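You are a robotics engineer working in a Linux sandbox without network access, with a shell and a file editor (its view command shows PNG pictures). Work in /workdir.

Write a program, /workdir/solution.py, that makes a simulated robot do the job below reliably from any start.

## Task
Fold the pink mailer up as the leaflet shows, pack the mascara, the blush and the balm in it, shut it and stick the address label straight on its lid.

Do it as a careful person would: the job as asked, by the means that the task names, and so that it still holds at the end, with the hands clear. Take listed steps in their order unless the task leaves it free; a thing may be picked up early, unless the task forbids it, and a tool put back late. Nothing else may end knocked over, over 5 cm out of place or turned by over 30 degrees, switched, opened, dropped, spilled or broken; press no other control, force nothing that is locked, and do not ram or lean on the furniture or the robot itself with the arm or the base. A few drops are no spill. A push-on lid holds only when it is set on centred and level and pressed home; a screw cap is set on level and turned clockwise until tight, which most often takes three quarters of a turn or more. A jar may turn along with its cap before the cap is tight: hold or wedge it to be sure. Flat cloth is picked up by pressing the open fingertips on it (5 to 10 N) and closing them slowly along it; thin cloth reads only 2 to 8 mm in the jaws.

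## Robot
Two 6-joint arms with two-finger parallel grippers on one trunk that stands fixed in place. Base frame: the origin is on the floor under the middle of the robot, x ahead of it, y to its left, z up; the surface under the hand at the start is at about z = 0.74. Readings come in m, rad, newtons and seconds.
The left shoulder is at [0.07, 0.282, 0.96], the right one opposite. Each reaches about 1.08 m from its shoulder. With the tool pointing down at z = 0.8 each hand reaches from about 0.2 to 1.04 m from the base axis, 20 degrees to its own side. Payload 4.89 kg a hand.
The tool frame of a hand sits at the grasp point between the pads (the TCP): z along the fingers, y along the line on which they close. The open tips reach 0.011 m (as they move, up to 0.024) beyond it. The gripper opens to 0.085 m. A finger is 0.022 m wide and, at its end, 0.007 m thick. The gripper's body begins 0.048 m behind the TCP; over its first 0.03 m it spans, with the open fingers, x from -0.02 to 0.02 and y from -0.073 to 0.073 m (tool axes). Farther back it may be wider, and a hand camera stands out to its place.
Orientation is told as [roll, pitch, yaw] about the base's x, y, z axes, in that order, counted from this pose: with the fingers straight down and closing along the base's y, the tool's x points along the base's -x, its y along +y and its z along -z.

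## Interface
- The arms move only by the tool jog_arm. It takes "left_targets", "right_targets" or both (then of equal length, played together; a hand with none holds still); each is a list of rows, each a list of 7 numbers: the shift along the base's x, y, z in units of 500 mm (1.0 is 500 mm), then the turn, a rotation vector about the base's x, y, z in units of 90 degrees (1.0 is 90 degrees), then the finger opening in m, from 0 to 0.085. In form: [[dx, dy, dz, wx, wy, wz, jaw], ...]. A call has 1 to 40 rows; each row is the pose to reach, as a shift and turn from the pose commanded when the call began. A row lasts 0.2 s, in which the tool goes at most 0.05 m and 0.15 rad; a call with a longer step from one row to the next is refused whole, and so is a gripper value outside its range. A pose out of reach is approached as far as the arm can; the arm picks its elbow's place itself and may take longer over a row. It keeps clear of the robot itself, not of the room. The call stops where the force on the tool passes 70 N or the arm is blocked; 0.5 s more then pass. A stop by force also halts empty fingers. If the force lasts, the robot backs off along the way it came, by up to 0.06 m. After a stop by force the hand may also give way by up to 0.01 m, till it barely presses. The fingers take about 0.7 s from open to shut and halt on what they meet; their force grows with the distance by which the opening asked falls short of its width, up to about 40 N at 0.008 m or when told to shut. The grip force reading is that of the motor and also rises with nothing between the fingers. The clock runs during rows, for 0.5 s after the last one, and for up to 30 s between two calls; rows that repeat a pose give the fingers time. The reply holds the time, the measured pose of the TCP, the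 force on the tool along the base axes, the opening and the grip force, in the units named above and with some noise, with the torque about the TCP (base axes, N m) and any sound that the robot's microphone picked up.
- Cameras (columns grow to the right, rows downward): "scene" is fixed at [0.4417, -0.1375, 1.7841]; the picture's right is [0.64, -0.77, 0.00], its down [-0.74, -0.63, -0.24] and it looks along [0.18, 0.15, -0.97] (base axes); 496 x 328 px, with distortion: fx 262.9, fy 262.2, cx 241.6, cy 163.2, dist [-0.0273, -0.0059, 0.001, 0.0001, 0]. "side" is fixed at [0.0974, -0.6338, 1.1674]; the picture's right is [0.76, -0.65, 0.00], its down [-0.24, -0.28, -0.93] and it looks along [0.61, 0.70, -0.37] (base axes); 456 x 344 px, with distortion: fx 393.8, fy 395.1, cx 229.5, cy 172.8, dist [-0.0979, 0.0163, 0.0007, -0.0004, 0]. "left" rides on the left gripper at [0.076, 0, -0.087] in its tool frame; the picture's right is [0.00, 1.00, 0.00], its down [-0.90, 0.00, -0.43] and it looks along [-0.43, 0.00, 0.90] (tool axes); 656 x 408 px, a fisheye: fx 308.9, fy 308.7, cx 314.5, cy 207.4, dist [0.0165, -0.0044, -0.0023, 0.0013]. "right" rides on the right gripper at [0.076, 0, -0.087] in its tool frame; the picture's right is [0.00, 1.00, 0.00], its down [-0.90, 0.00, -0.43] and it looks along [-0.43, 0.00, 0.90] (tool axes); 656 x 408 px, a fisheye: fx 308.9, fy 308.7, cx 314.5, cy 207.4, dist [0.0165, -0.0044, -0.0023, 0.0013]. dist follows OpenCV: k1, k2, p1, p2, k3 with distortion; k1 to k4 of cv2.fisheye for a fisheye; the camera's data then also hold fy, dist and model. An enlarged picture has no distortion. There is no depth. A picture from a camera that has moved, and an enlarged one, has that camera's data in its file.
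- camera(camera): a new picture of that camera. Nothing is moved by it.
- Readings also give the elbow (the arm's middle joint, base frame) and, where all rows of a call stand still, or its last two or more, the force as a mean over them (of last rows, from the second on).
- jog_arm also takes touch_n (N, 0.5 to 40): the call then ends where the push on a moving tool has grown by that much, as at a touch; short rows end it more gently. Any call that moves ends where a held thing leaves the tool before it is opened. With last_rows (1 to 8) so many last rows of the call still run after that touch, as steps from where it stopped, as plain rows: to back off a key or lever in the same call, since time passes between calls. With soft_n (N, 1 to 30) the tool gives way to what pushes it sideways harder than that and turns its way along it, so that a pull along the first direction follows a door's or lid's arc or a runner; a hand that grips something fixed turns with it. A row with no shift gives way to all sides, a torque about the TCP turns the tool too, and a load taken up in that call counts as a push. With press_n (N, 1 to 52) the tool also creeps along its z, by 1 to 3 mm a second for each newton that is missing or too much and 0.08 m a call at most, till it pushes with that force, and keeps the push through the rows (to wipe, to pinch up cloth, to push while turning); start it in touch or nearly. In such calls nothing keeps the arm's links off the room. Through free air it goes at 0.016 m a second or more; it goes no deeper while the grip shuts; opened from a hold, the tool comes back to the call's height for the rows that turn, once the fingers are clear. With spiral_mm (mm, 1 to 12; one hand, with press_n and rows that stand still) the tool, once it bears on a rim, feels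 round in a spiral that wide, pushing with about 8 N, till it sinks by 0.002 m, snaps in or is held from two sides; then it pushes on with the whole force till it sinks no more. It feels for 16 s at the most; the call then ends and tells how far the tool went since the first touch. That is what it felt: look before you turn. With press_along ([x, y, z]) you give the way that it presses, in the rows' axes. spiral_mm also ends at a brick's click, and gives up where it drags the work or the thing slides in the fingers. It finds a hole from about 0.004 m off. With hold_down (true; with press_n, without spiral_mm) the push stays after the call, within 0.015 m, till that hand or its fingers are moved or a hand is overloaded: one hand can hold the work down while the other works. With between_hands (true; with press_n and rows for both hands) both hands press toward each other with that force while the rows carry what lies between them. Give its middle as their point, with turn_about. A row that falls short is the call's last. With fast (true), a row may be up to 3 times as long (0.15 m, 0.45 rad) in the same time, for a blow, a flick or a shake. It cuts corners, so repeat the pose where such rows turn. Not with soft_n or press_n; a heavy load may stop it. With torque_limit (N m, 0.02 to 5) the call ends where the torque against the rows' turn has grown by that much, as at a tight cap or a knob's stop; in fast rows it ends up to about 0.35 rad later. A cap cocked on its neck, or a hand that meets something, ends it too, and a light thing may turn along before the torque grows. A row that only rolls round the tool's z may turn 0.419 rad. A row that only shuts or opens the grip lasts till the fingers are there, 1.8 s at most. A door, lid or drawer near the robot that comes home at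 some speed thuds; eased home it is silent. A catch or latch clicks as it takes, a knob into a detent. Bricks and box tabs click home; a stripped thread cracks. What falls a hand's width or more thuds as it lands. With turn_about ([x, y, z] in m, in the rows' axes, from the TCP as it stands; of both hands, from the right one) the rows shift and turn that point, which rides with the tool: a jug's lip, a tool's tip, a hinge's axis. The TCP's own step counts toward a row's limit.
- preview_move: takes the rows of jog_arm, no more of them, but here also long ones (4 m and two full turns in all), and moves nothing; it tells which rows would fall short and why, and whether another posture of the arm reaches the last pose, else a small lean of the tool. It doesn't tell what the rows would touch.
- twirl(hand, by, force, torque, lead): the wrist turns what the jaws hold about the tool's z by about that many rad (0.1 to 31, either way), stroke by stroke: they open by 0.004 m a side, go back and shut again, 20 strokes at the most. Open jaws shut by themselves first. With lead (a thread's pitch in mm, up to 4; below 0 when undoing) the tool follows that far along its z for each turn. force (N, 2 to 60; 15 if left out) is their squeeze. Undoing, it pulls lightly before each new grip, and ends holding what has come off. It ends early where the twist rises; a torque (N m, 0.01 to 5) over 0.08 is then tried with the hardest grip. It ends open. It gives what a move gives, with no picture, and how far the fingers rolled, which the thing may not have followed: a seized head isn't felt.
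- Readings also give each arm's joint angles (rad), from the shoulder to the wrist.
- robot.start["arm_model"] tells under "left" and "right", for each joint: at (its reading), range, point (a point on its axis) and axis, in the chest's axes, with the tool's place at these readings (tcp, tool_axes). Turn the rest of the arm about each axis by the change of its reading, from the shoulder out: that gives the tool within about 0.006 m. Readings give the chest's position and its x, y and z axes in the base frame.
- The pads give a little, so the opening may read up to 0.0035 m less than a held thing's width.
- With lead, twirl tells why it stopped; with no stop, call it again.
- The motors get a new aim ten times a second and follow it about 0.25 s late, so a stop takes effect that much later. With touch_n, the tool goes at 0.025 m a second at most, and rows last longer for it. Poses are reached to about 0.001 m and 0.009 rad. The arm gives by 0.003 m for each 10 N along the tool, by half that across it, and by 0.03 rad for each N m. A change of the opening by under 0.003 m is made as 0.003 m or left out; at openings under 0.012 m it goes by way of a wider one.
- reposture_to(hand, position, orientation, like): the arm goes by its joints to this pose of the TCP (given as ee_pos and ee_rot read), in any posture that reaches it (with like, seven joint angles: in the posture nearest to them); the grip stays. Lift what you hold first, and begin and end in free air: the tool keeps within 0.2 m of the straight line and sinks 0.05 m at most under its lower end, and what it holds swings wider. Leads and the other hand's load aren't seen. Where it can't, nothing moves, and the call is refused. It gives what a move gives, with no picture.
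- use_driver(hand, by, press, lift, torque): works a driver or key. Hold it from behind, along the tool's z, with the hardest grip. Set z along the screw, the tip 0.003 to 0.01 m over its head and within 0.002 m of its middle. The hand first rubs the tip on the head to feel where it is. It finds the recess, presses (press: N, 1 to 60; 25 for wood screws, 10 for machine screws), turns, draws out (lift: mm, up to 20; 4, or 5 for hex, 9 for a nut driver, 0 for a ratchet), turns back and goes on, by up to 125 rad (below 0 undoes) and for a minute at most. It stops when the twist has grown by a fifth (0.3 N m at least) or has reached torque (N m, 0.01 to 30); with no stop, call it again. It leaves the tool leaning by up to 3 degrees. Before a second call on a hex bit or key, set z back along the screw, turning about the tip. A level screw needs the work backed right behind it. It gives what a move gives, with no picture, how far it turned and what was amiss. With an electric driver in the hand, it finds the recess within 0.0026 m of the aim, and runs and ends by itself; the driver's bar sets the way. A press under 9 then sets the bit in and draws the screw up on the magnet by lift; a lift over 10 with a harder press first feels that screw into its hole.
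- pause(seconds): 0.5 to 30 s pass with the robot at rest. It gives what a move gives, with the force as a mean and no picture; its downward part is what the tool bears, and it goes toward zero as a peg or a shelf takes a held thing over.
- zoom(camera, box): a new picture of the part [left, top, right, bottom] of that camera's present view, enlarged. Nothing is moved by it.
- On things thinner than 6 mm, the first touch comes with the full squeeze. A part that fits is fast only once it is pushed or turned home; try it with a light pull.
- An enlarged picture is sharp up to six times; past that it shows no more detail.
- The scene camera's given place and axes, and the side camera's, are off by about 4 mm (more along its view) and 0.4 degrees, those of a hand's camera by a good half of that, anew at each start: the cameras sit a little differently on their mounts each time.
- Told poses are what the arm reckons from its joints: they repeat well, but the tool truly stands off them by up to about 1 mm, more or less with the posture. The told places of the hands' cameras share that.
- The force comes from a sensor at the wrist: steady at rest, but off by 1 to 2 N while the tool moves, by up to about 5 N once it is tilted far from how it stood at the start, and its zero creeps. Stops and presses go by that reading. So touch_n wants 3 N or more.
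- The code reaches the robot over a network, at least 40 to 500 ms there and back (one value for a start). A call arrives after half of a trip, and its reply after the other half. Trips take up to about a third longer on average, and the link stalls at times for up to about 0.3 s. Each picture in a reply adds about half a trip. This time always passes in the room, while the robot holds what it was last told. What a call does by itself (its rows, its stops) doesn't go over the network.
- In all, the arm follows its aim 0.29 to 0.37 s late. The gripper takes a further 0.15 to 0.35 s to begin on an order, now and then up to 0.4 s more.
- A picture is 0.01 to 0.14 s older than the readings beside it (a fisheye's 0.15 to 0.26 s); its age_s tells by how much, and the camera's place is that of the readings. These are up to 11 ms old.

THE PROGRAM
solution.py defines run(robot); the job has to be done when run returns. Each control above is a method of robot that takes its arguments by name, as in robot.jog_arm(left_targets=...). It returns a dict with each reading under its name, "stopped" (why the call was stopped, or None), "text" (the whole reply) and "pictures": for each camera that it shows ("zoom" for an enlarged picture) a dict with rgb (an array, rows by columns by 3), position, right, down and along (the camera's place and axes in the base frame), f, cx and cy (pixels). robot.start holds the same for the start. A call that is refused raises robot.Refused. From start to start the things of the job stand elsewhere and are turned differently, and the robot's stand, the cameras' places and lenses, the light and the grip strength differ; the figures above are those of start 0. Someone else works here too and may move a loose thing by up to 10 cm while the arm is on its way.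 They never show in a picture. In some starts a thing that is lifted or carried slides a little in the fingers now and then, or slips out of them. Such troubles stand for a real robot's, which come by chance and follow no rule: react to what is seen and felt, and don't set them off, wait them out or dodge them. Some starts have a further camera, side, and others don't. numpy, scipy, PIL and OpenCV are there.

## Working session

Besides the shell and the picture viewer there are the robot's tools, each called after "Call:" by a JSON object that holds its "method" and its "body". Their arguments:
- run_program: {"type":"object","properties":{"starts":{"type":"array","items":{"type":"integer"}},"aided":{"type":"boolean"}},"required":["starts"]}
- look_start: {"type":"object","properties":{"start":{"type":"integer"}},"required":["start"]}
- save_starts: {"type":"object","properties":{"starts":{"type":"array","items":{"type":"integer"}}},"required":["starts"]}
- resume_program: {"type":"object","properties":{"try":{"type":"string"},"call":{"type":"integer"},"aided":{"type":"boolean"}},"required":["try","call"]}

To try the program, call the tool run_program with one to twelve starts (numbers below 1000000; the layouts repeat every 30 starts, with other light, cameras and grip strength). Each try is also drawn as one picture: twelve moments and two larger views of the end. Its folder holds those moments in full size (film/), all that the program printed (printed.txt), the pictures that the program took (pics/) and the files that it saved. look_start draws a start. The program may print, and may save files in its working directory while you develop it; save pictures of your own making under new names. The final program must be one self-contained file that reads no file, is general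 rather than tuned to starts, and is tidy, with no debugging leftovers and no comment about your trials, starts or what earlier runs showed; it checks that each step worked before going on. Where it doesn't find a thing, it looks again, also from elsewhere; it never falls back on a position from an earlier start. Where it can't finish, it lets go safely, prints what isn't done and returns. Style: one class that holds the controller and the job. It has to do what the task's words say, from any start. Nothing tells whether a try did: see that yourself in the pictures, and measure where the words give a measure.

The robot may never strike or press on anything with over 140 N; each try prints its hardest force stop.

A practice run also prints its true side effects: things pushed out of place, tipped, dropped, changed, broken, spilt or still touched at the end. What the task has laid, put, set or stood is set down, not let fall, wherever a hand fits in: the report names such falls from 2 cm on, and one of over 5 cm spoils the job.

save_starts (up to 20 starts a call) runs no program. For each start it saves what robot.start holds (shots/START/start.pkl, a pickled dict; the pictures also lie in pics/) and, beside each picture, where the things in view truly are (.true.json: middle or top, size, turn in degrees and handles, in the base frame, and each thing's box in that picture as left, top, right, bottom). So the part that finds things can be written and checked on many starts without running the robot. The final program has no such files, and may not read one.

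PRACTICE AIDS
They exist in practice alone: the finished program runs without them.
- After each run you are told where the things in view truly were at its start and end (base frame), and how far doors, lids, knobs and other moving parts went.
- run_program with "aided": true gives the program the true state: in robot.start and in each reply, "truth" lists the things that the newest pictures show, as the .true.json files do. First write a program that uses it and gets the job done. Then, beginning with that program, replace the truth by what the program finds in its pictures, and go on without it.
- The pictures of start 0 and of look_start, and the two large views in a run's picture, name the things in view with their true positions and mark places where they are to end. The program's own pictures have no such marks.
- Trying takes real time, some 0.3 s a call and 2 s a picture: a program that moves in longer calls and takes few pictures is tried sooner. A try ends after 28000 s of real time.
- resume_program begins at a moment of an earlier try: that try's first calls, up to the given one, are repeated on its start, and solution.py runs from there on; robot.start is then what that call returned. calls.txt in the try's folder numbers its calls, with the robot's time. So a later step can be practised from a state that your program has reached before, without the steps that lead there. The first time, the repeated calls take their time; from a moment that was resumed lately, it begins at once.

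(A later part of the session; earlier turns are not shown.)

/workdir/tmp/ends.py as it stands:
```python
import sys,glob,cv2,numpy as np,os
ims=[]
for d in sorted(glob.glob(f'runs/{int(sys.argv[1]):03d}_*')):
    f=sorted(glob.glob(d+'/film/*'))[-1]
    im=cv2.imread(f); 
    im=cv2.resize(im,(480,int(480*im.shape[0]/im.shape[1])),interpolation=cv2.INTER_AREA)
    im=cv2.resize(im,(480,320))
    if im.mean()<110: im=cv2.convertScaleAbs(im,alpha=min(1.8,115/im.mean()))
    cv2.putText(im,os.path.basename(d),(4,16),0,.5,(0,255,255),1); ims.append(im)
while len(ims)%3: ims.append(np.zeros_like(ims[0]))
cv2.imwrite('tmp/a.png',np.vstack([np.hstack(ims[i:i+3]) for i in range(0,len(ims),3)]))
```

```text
truly, at the end (base frame, m): pink mailer middle [0.638, 0.039, 0.741], turned -90.0 degrees; mascara middle [0.641, 0.099, 0.752], turned -179.0 degrees; pink mailer inside top [0.642, 0.039, 0.743], turned -90.0 degrees; blush middle [0.646, 0.043, 0.751], turned 0.0 degrees; balm middle [0.621, -0.016, 0.751], turned 175.0 degrees; address label middle [0.641, 0.039, 0.804], turned -90.0 degrees; pink mailer right wall top middle [0.638, -0.061, 0.805], turned to 87.6 degrees (shut 90.0, open 0.0); pink mailer left wall top middle [0.637, 0.139, 0.805], turned to 87.2 degrees (shut 90.0, open 0.0); label feeder middle [0.652, -0.3, 0.777], turned -71.0 degrees; pink mailer right outer wall middle [0.638, -0.064, 0.773], turned to 89.6 degrees (shut 90.0, open 0.0); pink mailer right lid wing middle [0.639, -0.053, 0.779], turned to 89.0 degrees (shut 90.0, open 0.0); pink mailer left outer wall middle [0.637, 0.143, 0.773], turned to 89.6 degrees (shut 90.0, open 0.0); pink mailer left lid wing middle [0.638, 0.132, 0.779], turned to 89.0 degrees (shut 90.0, open 0.0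); pink mailer right inner wall middle [0.638, -0.057, 0.774], turned to 91.8 degrees (shut 90.0, open 0.0); pink mailer left inner wall middle [0.637, 0.136, 0.774], turned to 92.2 degrees (shut 90.0, open 0.0); pink mailer right front ear middle [0.604, -0.061, 0.772], turned to 89.5 degrees (shut 90.0, open 0.0)
truly, parts that move: pink mailer right back ear turns from 90 (shut) to 0 (open) degrees: 0 at the start, -0.9 to 138.2 on the way, 89.5 at the end; pink mailer right wall top turns from 90 (shut) to 0 (open) degrees: 0 at the start, -0.1 to 99.5 on the way, 87.6 at the end; pink mailer right outer wall turns from 90 (shut) to 0 (open) degrees: 0 at the start, 0 to 90.4 on the way, 89.6 at the end; pink mailer right inner wall turns from 90 (shut) to 0 (open) degrees: 0 at the start, 0 to 109.4 on the way, 91.8 at the end; pink mailer right lid wing turns from 90 (shut) to 0 (open) degrees: 0 at the start, -0.4 to 98.7 on the way, 89 at the end; pink mailer back wall turns from 90 (shut) to 0 (open) degrees: -0 at the start, -0.4 to 91.2 on the way, 90.7 at the end; pink mailer left front ear turns from 90 (shut) to 0 (open) degrees: -0 at the start, -0.7 to 142.1 on the way, 89.5 at the end; pink mailer left inner wall turns from 90 (shut) to 0 (open) degrees: 0 at the start, 0 to 109.7 on the way, 92.2 at the end

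start 1218: the program ran to its end; ended at 742 s after 322 calls; force stops 0; side effects: none; picture: runs/085_start1218/film.png
truly, at the start (base frame, m): pink mailer middle [0.716, -0.027, 0.741], turned -77.0 degrees; mascara middle [0.728, 0.392, 0.749], turned -115.0 degrees; pink mailer inside top [0.72, -0.026, 0.743], turned -77.0 degrees; blush middle [0.868, 0.294, 0.748], turned 59.0 degrees; balm middle [0.567, -0.229, 0.748], turned -127.0 degrees; address label middle [0.647, -0.38, 0.815], turned -55.0 degrees; pink mailer left inner wall middle [0.669, 0.172, 0.741], turned to 0.0 degrees (shut 90.0, open 0.0); pink mailer left wall top middle [0.677, 0.139, 0.741], turned to 0.0 degrees (shut 90.0, open 0.0); pink mailer left outer wall middle [0.685, 0.105, 0.741], turned to 0.0 degrees (shut 90.0, open 0.0); pink mailer left back ear middle [0.776, 0.118, 0.741], turned to 0.0 degrees (shut 90.0, open 0.0); label feeder middle [0.676, -0.36, 0.777], turned -55.0 degrees; pink mailer left front ear middle [0.597, 0.076, 0.741], turned to -0.0 degrees (shut 90.0, open 0.0); pink mailer left lid wing middle [0.87, 0.128, 0.741], turned to 0.0 degrees (shut 90.0, open 0.0); pink mailer right front ear middle [0.656, -0.172, 0.741], turned to -0.0 degrees (shut 90.0, open 0.0); pink mailer right inner wall middle [0.762, -0.225, 0.741], turned to 0.0 degrees (shut 90.0, open 0.0); pink mailer right wall top middle [0.755, -0.192, 0.741], turned to 0.0 degrees (shut 90.0, open 0.0)
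truly, at the end (base frame, m): pink mailer middle [0.637, 0.018, 0.741], turned -90.0 degrees; mascara middle [0.64, 0.077, 0.752], turned -180.0 degrees; pink mailer inside top [0.641, 0.018, 0.743], turned -90.0 degrees; blush middle [0.644, 0.019, 0.751], turned 0.0 degrees; balm middle [0.621, -0.039, 0.751], turned -70.0 degrees; address label middle [0.64, 0.018, 0.804], turned -90.0 degrees; pink mailer right wall top middle [0.638, -0.083, 0.805], turned to 86.9 degrees (shut 90.0, open 0.0); pink mailer left wall top middle [0.637, 0.118, 0.805], turned to 88.0 degrees (shut 90.0, open 0.0); pink mailer right outer wall middle [0.638, -0.086, 0.773], turned to 89.6 degrees (shut 90.0, open 0.0); pink mailer right lid wing middle [0.638, -0.075, 0.779], turned to 89.0 degrees (shut 90.0, open 0.0); label feeder middle [0.676, -0.36, 0.777], turned -55.0 degrees; pink mailer left outer wall middle [0.637, 0.121, 0.773], turned to 89.6 degrees (shut 90.0, open 0.0); pink mailer right inner wall middle [0.638, -0.079, 0.774], turned to 92.5 degrees (shut 90.0, open 0.0); pink mailer left lid wing middle [0.638, 0.11, 0.779], turned to 89.0 degrees (shut 90.0, open 0.0); pink mailer right front ear middle [0.603, -0.083, 0.772], turned to 89.5 degrees (shut 90.0, open 0.0); pink mailer right back ear middle [0.671, -0.082, 0.771], turned to 89.5 degrees (shut 90.0, open 0.0)
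truly, parts that move: pink mailer left inner wall turns from 90 (shut) to 0 (open) degrees: 0 at the start, 0 to 97.8 on the way, 91.4 at the end; pink mailer left wall top turns from 90 (shut) to 0 (open) degrees: 0 at the start, 0 to 98.4 on the way, 88 at the end; pink mailer left outer wall turns from 90 (shut) to 0 (open) degrees: 0 at the start, 0 to 102.2 on the way, 89.6 at the end; pink mailer left back ear turns from 90 (shut) to 0 (open) degrees: 0 at the start, -0.8 to 138.1 on the way, 89.5 at the end; pink mailer left front ear turns from 90 (shut) to 0 (open) degrees: -0 at the start, -0.1 to 141.6 on the way, 89.5 at the end; pink mailer left lid wing turns from 90 (shut) to 0 (open) degrees: 0 at the start, 0 to 99.9 on the way, 89 at the end; pink mailer right front ear turns from 90 (shut) to 0 (open) degrees: -0 at the start, -0.1 to 138.8 on the way, 89.5 at the end; pink mailer right inner wall turns from 90 (shut) to 0 (open) degrees: 0 at the start, 0 to 109.5 on the way, 92.5 at the end

start 1219: the program ran to its end; ended at 852 s after 335 calls; force stops 0; side effects: none; picture: runs/085_start1219/film.png
truly, at the start (base frame, m): pink mailer middle [0.576, 0.08, 0.741], turned -110.0 degrees; mascara middle [0.752, 0.288, 0.749], turned -107.0 degrees; pink mailer inside top [0.58, 0.078, 0.743], turned -110.0 degrees; blush middle [0.836, 0.269, 0.748], turned -91.0 degrees; balm middle [0.534, -0.279, 0.748], turned 15.0 degrees; address label middle [0.686, -0.251, 0.815], turned -110.0 degrees; label feeder middle [0.719, -0.263, 0.777], turned -110.0 degrees; pink mailer left wall top middle [0.636, 0.239, 0.741], turned to 0.0 degrees (shut 90.0, open 0.0); pink mailer left outer wall middle [0.623, 0.206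, 0.741], turned to 0.0 degrees (shut 90.0, open 0.0); pink mailer left inner wall middle [0.648, 0.271, 0.741], turned to 0.0 degrees (shut 90.0, open 0.0); pink mailer left front ear middle [0.535, 0.231, 0.741], turned to -0.0 degrees (shut 90.0, open 0.0); pink mailer left back ear middle [0.707, 0.167, 0.741], turned to 0.0 degrees (shut 90.0, open 0.0); pink mailer front wall middle [0.489, 0.112, 0.741], turned to 0.0 degrees (shut 90.0, open 0.0); pink mailer back wall middle [0.664, 0.047, 0.741], turned to -0.0 degrees (shut 90.0, open 0.0); pink mailer left lid wing middle [0.79, 0.123, 0.741], turned to 0.0 degrees (shut 90.0, open 0.0); pink mailer right lid wing middle [0.71, -0.093, 0.741], turned to 0.0 degrees (shut 90.0, open 0.0)
truly, at the end (base frame, m): pink mailer middle [0.639, 0.077, 0.741], turned -90.0 degrees; mascara middle [0.643, 0.136, 0.752], turned 179.0 degrees; pink mailer inside top [0.643, 0.077, 0.743], turned -90.0 degrees; blush middle [0.644, 0.078, 0.751], turned -1.0 degrees; balm middle [0.62, 0.021, 0.751], turned 12.0 degrees; address label middle [0.642, 0.076, 0.804], turned -90.0 degrees; pink mailer right wall top middle [0.639, -0.023, 0.805], turned to 88.7 degrees (shut 90.0, open 0.0); pink mailer left wall top middle [0.64, 0.177, 0.805], turned to 89.7 degrees (shut 90.0, open 0.0); label feeder middle [0.719, -0.263, 0.777], turned -110.0 degrees; pink mailer right outer wall middle [0.639, -0.027, 0.773], turned to 89.6 degrees (shut 90.0, open 0.0); pink mailer right lid wing middle [0.639, -0.016, 0.779], turned to 89.0 degrees (shut 90.0, open 0.0); pink mailer left outer wall middle [0.64, 0.18, 0.773], turned to 89.6 degrees (shut 90.0, open 0.0); pink mailer left lid wing middle [0.64, 0.169, 0.779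], turned to 89.0 degrees (shut 90.0, open 0.0); pink mailer right inner wall middle [0.639, -0.02, 0.774], turned to 90.7 degrees (shut 90.0, open 0.0); pink mailer left inner wall middle [0.64, 0.173, 0.774], turned to 89.7 degrees (shut 90.0, open 0.0); pink mailer right back ear middle [0.672, -0.023, 0.771], turned to 89.5 degrees (shut 90.0, open 0.0)
truly, parts that move: pink mailer left wall top turns from 90 (shut) to 0 (open) degrees: 0 at the start, 0 to 99.2 on the way, 89.7 at the end; pink mailer left outer wall turns from 90 (shut) to 0 (open) degrees: 0 at the start, 0 to 101.7 on the way, 89.6 at the end; pink mailer left inner wall turns from 90 (shut) to 0 (open) degrees: 0 at the start, 0 to 100.5 on the way, 89.7 at the end; pink mailer left front ear turns from 90 (shut) to 0 (open) degrees: -0 at the start, -1.4 to 142.2 on the way, 89.5 at the end; pink mailer left back ear turns from 90 (shut) to 0 (open) degrees: 0 at the start, -0.9 to 138.2 on the way, 89.5 at the end; pink mailer front wall turns from 90 (shut) to 0 (open) degrees: 0 at the start, 0 to 135.1 on the way, 89.3 at the end; pink mailer back wall turns from 90 (shut) to 0 (open) degrees: -0 at the start, -0.4 to 91.2 on the way, 90.7 at the end; pink mailer left lid wing turns from 90 (shut) to 0 (open) degrees: 0 at the start, 0 to 99.7 on the way, 89 at the end

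start 1220: the program ran to its end; ended at 822 s after 347 calls; force stops 0; side effects: none; picture: runs/085_start1220/film.png
truly, at the start (base frame, m): pink mailer middle [0.752, -0.01, 0.741], turned -8.0 degrees; mascara middle [0.571, 0.256, 0.749], turned -133.0 degrees; pink mailer inside top [0.753, -0.006, 0.743], turned -8.0 degrees; blush middle [0.727, 0.418, 0.748], turned -100.0 degrees; balm middle [0.652, -0.186, 0.748], turned -170.0 degrees; address label middle [0.795, -0.276, 0.815], turned -117.0 degrees; pink mailer front wall middle [0.74, -0.102, 0.741], turned to 0.0 degrees (shut 90.0, open 0.0); pink mailer left front ear middle [0.614, -0.084, 0.741], turned to -0.0 degrees (shut 90.0, open 0.0); label feeder middle [0.826, -0.291, 0.777], turned -117.0 degrees; pink mailer left outer wall middle [0.618, 0.008, 0.741], turned to 0.0 degrees (shut 90.0, open 0.0); pink mailer right front ear middle [0.866, -0.117, 0.741], turned to -0.0 degrees (shut 90.0, open 0.0); pink mailer left wall top middle [0.584, 0.012, 0.741], turned to 0.0 degrees (shut 90.0, open 0.0); pink mailer left lid wing middle [0.662, 0.189, 0.741], turned to 0.0 degrees (shut 90.0, open 0.0); pink mailer left inner wall middle [0.55, 0.017, 0.741], turned to 0.0 degrees (shut 90.0, open 0.0); pink mailer right outer wall middle [0.886, -0.027, 0.741], turned to 0.0 degrees (shut 90.0, open 0.0); pink mailer tuck flap middle [0.788, 0.26, 0.741], turned to -0.0 degrees (shut 90.0, open 0.0)
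truly, at the end (base frame, m): pink mailer middle [0.639, 0.026, 0.741], turned -90.0 degrees; mascara middle [0.642, 0.086, 0.752], turned -180.0 degrees; pink mailer inside top [0.643, 0.026, 0.743], turned -90.0 degrees; blush middle [0.646, 0.027, 0.751], turned -180.0 degrees; balm middle [0.625, -0.028, 0.751], turned -167.0 degrees; address label middle [0.643, 0.025, 0.804], turned -90.0 degrees; pink mailer right wall top middle [0.639, -0.074, 0.805], turned to 87.5 degrees (shut 90.0, open 0.0); pink mailer left wall top middle [0.639, 0.126, 0.805], turned to 86.4 degrees (shut 90.0, open 0.0); pink mailer right outer wall middle [0.639, -0.077, 0.773], turned to 89.6 degrees (shut 90.0, open 0.0); pink mailer right lid wing middle [0.64, -0.066, 0.779], turned to 89.0 degrees (shut 90.0, open 0.0); pink mailer right inner wall middle [0.639, -0.07, 0.774], turned to 91.8 degrees (shut 90.0, open 0.0); pink mailer left outer wall middle [0.639, 0.13, 0.773], turned to 89.6 degrees (shut 90.0, open 0.0); pink mailer left lid wing middle [0.64, 0.119, 0.779], turned to 89.0 degrees (shut 90.0, open 0.0); pink mailer right front ear middle [0.605, -0.074, 0.772], turned to 89.5 degrees (shut 90.0, open 0.0); pink mailer right back ear middle [0.673, -0.074, 0.771], turned to 89.5 degrees (shut 90.0, open 0.0); pink mailer left inner wall middle [0.639, 0.123, 0.774], turned to 92.9 degrees (shut 90.0, open 0.0)
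truly, parts that move: pink mailer front wall turns from 90 (shut) to 0 (open) degrees: 0 at the start, 0 to 133.9 on the way, 89.3 at the end; pink mailer left front ear turns from 90 (shut) to 0 (open) degrees: -0 at the start, -0.1 to 141.7 on the way, 89.5 at the end; pink mailer left outer wall turns from 90 (shut) to 0 (open) degrees: 0 at the start, 0 to 101.8 on the way, 89.6 at the end; pink mailer right front ear turns from 90 (shut) to 0 (open) degrees: -0 at the start, -0.1 to 138.7 on the way, 89.5 at the end; pink mailer left wall top turns from 90 (shut) to 0 (open) degrees: 0 at the start, 0 to 91.2 on the way, 86.4 at the end; pink mailer left lid wing turns from 90 (shut) to 0 (open) degrees: 0 at the start, 0 to 99.6 on the way, 89 at the end; pink mailer left inner wall turns from 90 (shut) to 0 (open) degrees: 0 at the start, 0 to 108.9 on the way, 92.9 at the end; pink mailer right outer wall turns from 90 (shut) to 0 (open) degrees: 0 at the start, 0 to 90.4 on the way, 89.6 at the end

start 1221: the program ran to its end; ended at 885 s after 374 calls; force stops 0; side effects: none; picture: runs/085_start1221/film.png
truly, at the start (base frame, m): pink mailer middle [0.662, 0.045, 0.741], turned 51.0 degrees; mascara middle [0.645, 0.491, 0.749], turned -153.0 degrees; pink mailer inside top [0.659, 0.048, 0.743], turned 51.0 degrees; blush middle [0.594, 0.351, 0.748], turned -115.0 degrees; balm middle [0.699, -0.305, 0.748], turned 89.0 degrees; address label middle [0.789, -0.241, 0.815], turned -64.0 degrees; pink mailer left front ear middle [0.654, -0.112, 0.741], turned to -0.0 degrees (shut 90.0, open 0.0); pink mailer left inner wall middle [0.534, -0.114, 0.741], turned to 0.0 degrees (shut 90.0, open 0.0); pink mailer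 left wall top middle [0.556, -0.087, 0.741], turned to 0.0 degrees (shut 90.0, open 0.0); pink mailer left outer wall middle [0.577, -0.06, 0.741], turned to 0.0 degrees (shut 90.0, open 0.0); pink mailer right lid wing middle [0.59, 0.251, 0.741], turned to 0.0 degrees (shut 90.0, open 0.0); label feeder middle [0.82, -0.225, 0.777], turned -64.0 degrees; pink mailer tuck flap middle [0.45, 0.216, 0.741], turned to -0.0 degrees (shut 90.0, open 0.0); pink mailer front wall middle [0.734, -0.013, 0.741], turned to 0.0 degrees (shut 90.0, open 0.0); pink mailer left back ear middle [0.511, 0.003, 0.741], turned to 0.0 degrees (shut 90.0, open 0.0); pink mailer lid middle [0.518, 0.161, 0.741], turned to -0.0 degrees (shut 90.0, open 0.0)
truly, at the end (base frame, m): pink mailer middle [0.639, 0.017, 0.741], turned -90.0 degrees; mascara middle [0.64, 0.076, 0.752], turned -180.0 degrees; pink mailer inside top [0.643, 0.017, 0.743], turned -90.0 degrees; blush middle [0.645, 0.022, 0.751], turned 179.0 degrees; balm middle [0.62, -0.042, 0.751], turned 63.0 degrees; address label middle [0.641, 0.017, 0.804], turned -90.0 degrees; pink mailer right wall top middle [0.638, -0.083, 0.805], turned to 89.1 degrees (shut 90.0, open 0.0); pink mailer left wall top middle [0.639, 0.117, 0.805], turned to 86.7 degrees (shut 90.0, open 0.0); pink mailer right outer wall middle [0.638, -0.087, 0.773], turned to 89.6 degrees (shut 90.0, open 0.0); pink mailer right lid wing middle [0.639, -0.076, 0.779], turned to 89.0 degrees (shut 90.0, open 0.0); pink mailer left outer wall middle [0.639, 0.12, 0.773], turned to 89.6 degrees (shut 90.0, open 0.0); pink mailer left lid wing middle [0.639, 0.109, 0.779], turned to 89.0 degrees (shut 90.0, open 0.0); pink mailer right inner wall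 middle [0.638, -0.079, 0.774], turned to 90.3 degrees (shut 90.0, open 0.0); pink mailer left inner wall middle [0.639, 0.113, 0.774], turned to 92.6 degrees (shut 90.0, open 0.0); pink mailer right back ear middle [0.672, -0.083, 0.771], turned to 89.5 degrees (shut 90.0, open 0.0); pink mailer right front ear middle [0.604, -0.083, 0.772], turned to 89.5 degrees (shut 90.0, open 0.0)
truly, parts that move: pink mailer left front ear turns from 90 (shut) to 0 (open) degrees: -0 at the start, -1 to 140.1 on the way, 89.5 at the end; pink mailer left inner wall turns from 90 (shut) to 0 (open) degrees: 0 at the start, 0 to 109.6 on the way, 92.6 at the end; pink mailer left wall top turns from 90 (shut) to 0 (open) degrees: 0 at the start, -0.2 to 92.4 on the way, 86.7 at the end; pink mailer left outer wall turns from 90 (shut) to 0 (open) degrees: 0 at the start, 0 to 101.8 on the way, 89.6 at the end; pink mailer right lid wing turns from 90 (shut) to 0 (open) degrees: 0 at the start, 0 to 99.5 on the way, 89 at the end; pink mailer tuck flap turns from 90 (shut) to 0 (open) degrees: -0 at the start, -0 to 126.3 on the way, 88.1 at the end; pink mailer front wall turns from 90 (shut) to 0 (open) degrees: 0 at the start, 0 to 134.7 on the way, 89.3 at the end; pink mailer left back ear turns from 90 (shut) to 0 (open) degrees: 0 at the start, -0.9 to 140.4 on the way, 89.5 at the end

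start 1222: the program ran to its end; ended at 906 s after 376 calls; force stops 0; side effects: none; picture: runs/085_start1222/film.png
truly, at the start (base frame, m): pink mailer middle [0.75, 0.125, 0.741], turned 126.0 degrees; mascara middle [0.831, 0.341, 0.749], turned -161.0 degrees; pink mailer inside top [0.747, 0.123, 0.743], turned 126.0 degrees; blush middle [0.7, 0.403, 0.748], turned 153.0 degrees; balm middle [0.666, -0.162, 0.748], turned -19.0 degrees; address label middle [0.719, -0.381, 0.815], turned -94.0 degrees; pink mailer right inner wall middle [0.632, 0.291, 0.741], turned to 0.0 degrees (shut 90.0, open 0.0); pink mailer right wall top middle [0.652, 0.264, 0.741], turned to 0.0 degrees (shut 90.0, open 0.0); pink mailer right outer wall middle [0.672, 0.235, 0.741], turned to 0.0 degrees (shut 90.0, open 0.0); pink mailer right front ear middle [0.751, 0.282, 0.741], turned to -0.0 degrees (shut 90.0, open 0.0); pink mailer right back ear middle [0.602, 0.176, 0.741], turned to 0.0 degrees (shut 90.0, open 0.0); pink mailer right lid wing middle [0.532, 0.111, 0.741], turned to 0.0 degrees (shut 90.0, open 0.0); pink mailer left lid wing middle [0.666, -0.076, 0.741], turned to 0.0 degrees (shut 90.0, open 0.0); pink mailer front wall middle [0.826, 0.179, 0.741], turned to 0.0 degrees (shut 90.0, open 0.0); pink mailer back wall middle [0.674, 0.071, 0.741], turned to -0.0 degrees (shut 90.0, open 0.0); pink mailer tuck flap middle [0.529, -0.033, 0.741], turned to -0.0 degrees (shut 90.0, open 0.0)
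truly, at the end (base frame, m): pink mailer middle [0.637, 0.016, 0.741], turned -90.0 degrees; mascara middle [0.64, 0.075, 0.752], turned -180.0 degrees; pink mailer inside top [0.641, 0.016, 0.743], turned -90.0 degrees; blush middle [0.644, 0.018, 0.751], turned -179.0 degrees; balm middle [0.618, -0.043, 0.751], turned 5.0 degrees; address label middle [0.639, 0.016, 0.804], turned -90.0 degrees; pink mailer right wall top middle [0.637, -0.084, 0.805], turned to 87.7 degrees (shut 90.0, open 0.0); pink mailer left wall top middle [0.636, 0.117, 0.805], turned to 86.0 degrees (shut 90.0, open 0.0); pink mailer right outer wall middle [0.637, -0.087, 0.773], turned to 89.6 degrees (shut 90.0, open 0.0); pink mailer right lid wing middle [0.638, -0.076, 0.779], turned to 89.0 degrees (shut 90.0, open 0.0); pink mailer right inner wall middle [0.637, -0.08, 0.774], turned to 91.6 degrees (shut 90.0, open 0.0); pink mailer left outer wall middle [0.636, 0.12, 0.773], turned to 89.6 degrees (shut 90.0, open 0.0); pink mailer left lid wing middle [0.637, 0.109, 0.779], turned to 89.0 degrees (shut 90.0, open 0.0); pink mailer right front ear middle [0.603, -0.084, 0.772], turned to 89.5 degrees (shut 90.0, open 0.0); pink mailer right back ear middle [0.671, -0.084, 0.771], turned to 89.5 degrees (shut 90.0, open 0.0); pink mailer left inner wall middle [0.636, 0.113, 0.774], turned to 93.4 degrees (shut 90.0, open 0.0)
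truly, parts that move: pink mailer right inner wall turns from 90 (shut) to 0 (open) degrees: 0 at the start, 0 to 109.5 on the way, 91.6 at the end; pink mailer right wall top turns from 90 (shut) to 0 (open) degrees: 0 at the start, 0 to 99.7 on the way, 87.7 at the end; pink mailer right outer wall turns from 90 (shut) to 0 (open) degrees: 0 at the start, 0 to 90.4 on the way, 89.6 at the end; pink mailer right front ear turns from 90 (shut) to 0 (open) degrees: -0 at the start, -0.5 to 137.2 on the way, 89.5 at the end; pink mailer right back ear turns from 90 (shut) to 0 (open) degrees: 0 at the start, -0.8 to 136.2 on the way, 89.5 at the end; pink mailer right lid wing turns from 90 (shut) to 0 (open) degrees: 0 at the start, -0.4 to 98.8 on the way, 89 at the end; pink mailer left lid wing turns from 90 (shut) to 0 (open) degrees: 0 at the start, 0 to 100.1 on the way, 89 at the end; pink mailer front wall turns from 90 (shut) to 0 (open) degrees: 0 at the start, 0 to 134.4 on the way, 89.3 at the end

start 1223: the program ran to its end; ended at 828 s after 358 calls; force stops 0; side effects: none; picture: runs/085_start1223/film.png
truly, at the start (base frame, m): pink mailer middle [0.588, 0.01, 0.741], turned -74.0 degrees; mascara middle [0.717, 0.292, 0.749], turned 88.0 degrees; pink mailer inside top [0.591, 0.011, 0.743], turned -74.0 degrees; blush middle [0.553, 0.312, 0.748], turned 20.0 degrees; balm middle [0.461, -0.26, 0.748], turned 171.0 degrees; address label middle [0.571, -0.328, 0.815], turned -109.0 degrees; label feeder middle [0.604, -0.34, 0.777], turned -109.0 degrees; pink mailer left inner wall middle [0.531, 0.206, 0.741], turned to 0.0 degrees (shut 90.0, open 0.0); pink mailer right inner wall middle [0.644, -0.187,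 0.741], turned to 0.0 degrees (shut 90.0, open 0.0); pink mailer left wall top middle [0.541, 0.173, 0.741], turned to 0.0 degrees (shut 90.0, open 0.0); pink mailer left back ear middle [0.641, 0.157, 0.741], turned to 0.0 degrees (shut 90.0, open 0.0); pink mailer right wall top middle [0.635, -0.154, 0.741], turned to 0.0 degrees (shut 90.0, open 0.0); pink mailer left outer wall middle [0.55, 0.139, 0.741], turned to 0.0 degrees (shut 90.0, open 0.0); pink mailer right outer wall middle [0.625, -0.12, 0.741], turned to 0.0 degrees (shut 90.0, open 0.0); pink mailer left lid wing middle [0.734, 0.172, 0.741], turned to 0.0 degrees (shut 90.0, open 0.0); pink mailer right back ear middle [0.711, -0.087, 0.741], turned to 0.0 degrees (shut 90.0, open 0.0)
truly, at the end (base frame, m): pink mailer middle [0.639, 0.028, 0.741], turned -90.0 degrees; mascara middle [0.641, 0.087, 0.752], turned -179.0 degrees; pink mailer inside top [0.643, 0.028, 0.743], turned -90.0 degrees; blush middle [0.645, 0.029, 0.751], turned 0.0 degrees; balm middle [0.621, -0.025, 0.751], turned -169.0 degrees; address label middle [0.641, 0.027, 0.804], turned -89.0 degrees; pink mailer right wall top middle [0.639, -0.072, 0.805], turned to 87.5 degrees (shut 90.0, open 0.0); pink mailer left wall top middle [0.638, 0.128, 0.805], turned to 88.1 degrees (shut 90.0, open 0.0); label feeder middle [0.604, -0.34, 0.777], turned -109.0 degrees; pink mailer right outer wall middle [0.639, -0.075, 0.773], turned to 89.6 degrees (shut 90.0, open 0.0); pink mailer right lid wing middle [0.64, -0.064, 0.779], turned to 89.0 degrees (shut 90.0, open 0.0); pink mailer left outer wall middle [0.638, 0.132, 0.773], turned to 89.6 degrees (shut 90.0, open 0.0); pink mailer left lid wing middle [0.639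, 0.12, 0.779], turned to 89.0 degrees (shut 90.0, open 0.0); pink mailer right inner wall middle [0.639, -0.068, 0.774], turned to 91.8 degrees (shut 90.0, open 0.0); pink mailer right front ear middle [0.605, -0.072, 0.772], turned to 89.5 degrees (shut 90.0, open 0.0); pink mailer left inner wall middle [0.638, 0.124, 0.774], turned to 91.2 degrees (shut 90.0, open 0.0)
truly, parts that move: pink mailer left inner wall turns from 90 (shut) to 0 (open) degrees: 0 at the start, 0 to 107.3 on the way, 91.2 at the end; pink mailer right inner wall turns from 90 (shut) to 0 (open) degrees: 0 at the start, 0 to 109.4 on the way, 91.8 at the end; pink mailer left wall top turns from 90 (shut) to 0 (open) degrees: 0 at the start, -0.1 to 97.9 on the way, 88.1 at the end; pink mailer left back ear turns from 90 (shut) to 0 (open) degrees: 0 at the start, -0.8 to 140.4 on the way, 89.5 at the end; pink mailer right wall top turns from 90 (shut) to 0 (open) degrees: 0 at the start, -0.1 to 99.7 on the way, 87.5 at the end; pink mailer left outer wall turns from 90 (shut) to 0 (open) degrees: 0 at the start, 0 to 102.1 on the way, 89.6 at the end; pink mailer right outer wall turns from 90 (shut) to 0 (open) degrees: 0 at the start, 0 to 90.4 on the way, 89.6 at the end; pink mailer left lid wing turns from 90 (shut) to 0 (open) degrees: 0 at the start, 0 to 99.6 on the way, 89 at the end
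```

```bash
cd /workdir && python3 tmp/ends.py 85 && for d in runs/085_*; do echo "$d: $(cat $d/printed.txt)"; done
```

```text
runs/085_start1212: 
runs/085_start1213: 
runs/085_start1214: Could not pack the mascara: the fingers came down on the mascara or beside it
runs/085_start1215: 
runs/085_start1216: 
runs/085_start1217: 
runs/085_start1218: 
runs/085_start1219: 
runs/085_start1220: 
runs/085_start1221: 
runs/085_start1222: 
runs/085_start1223: 
```

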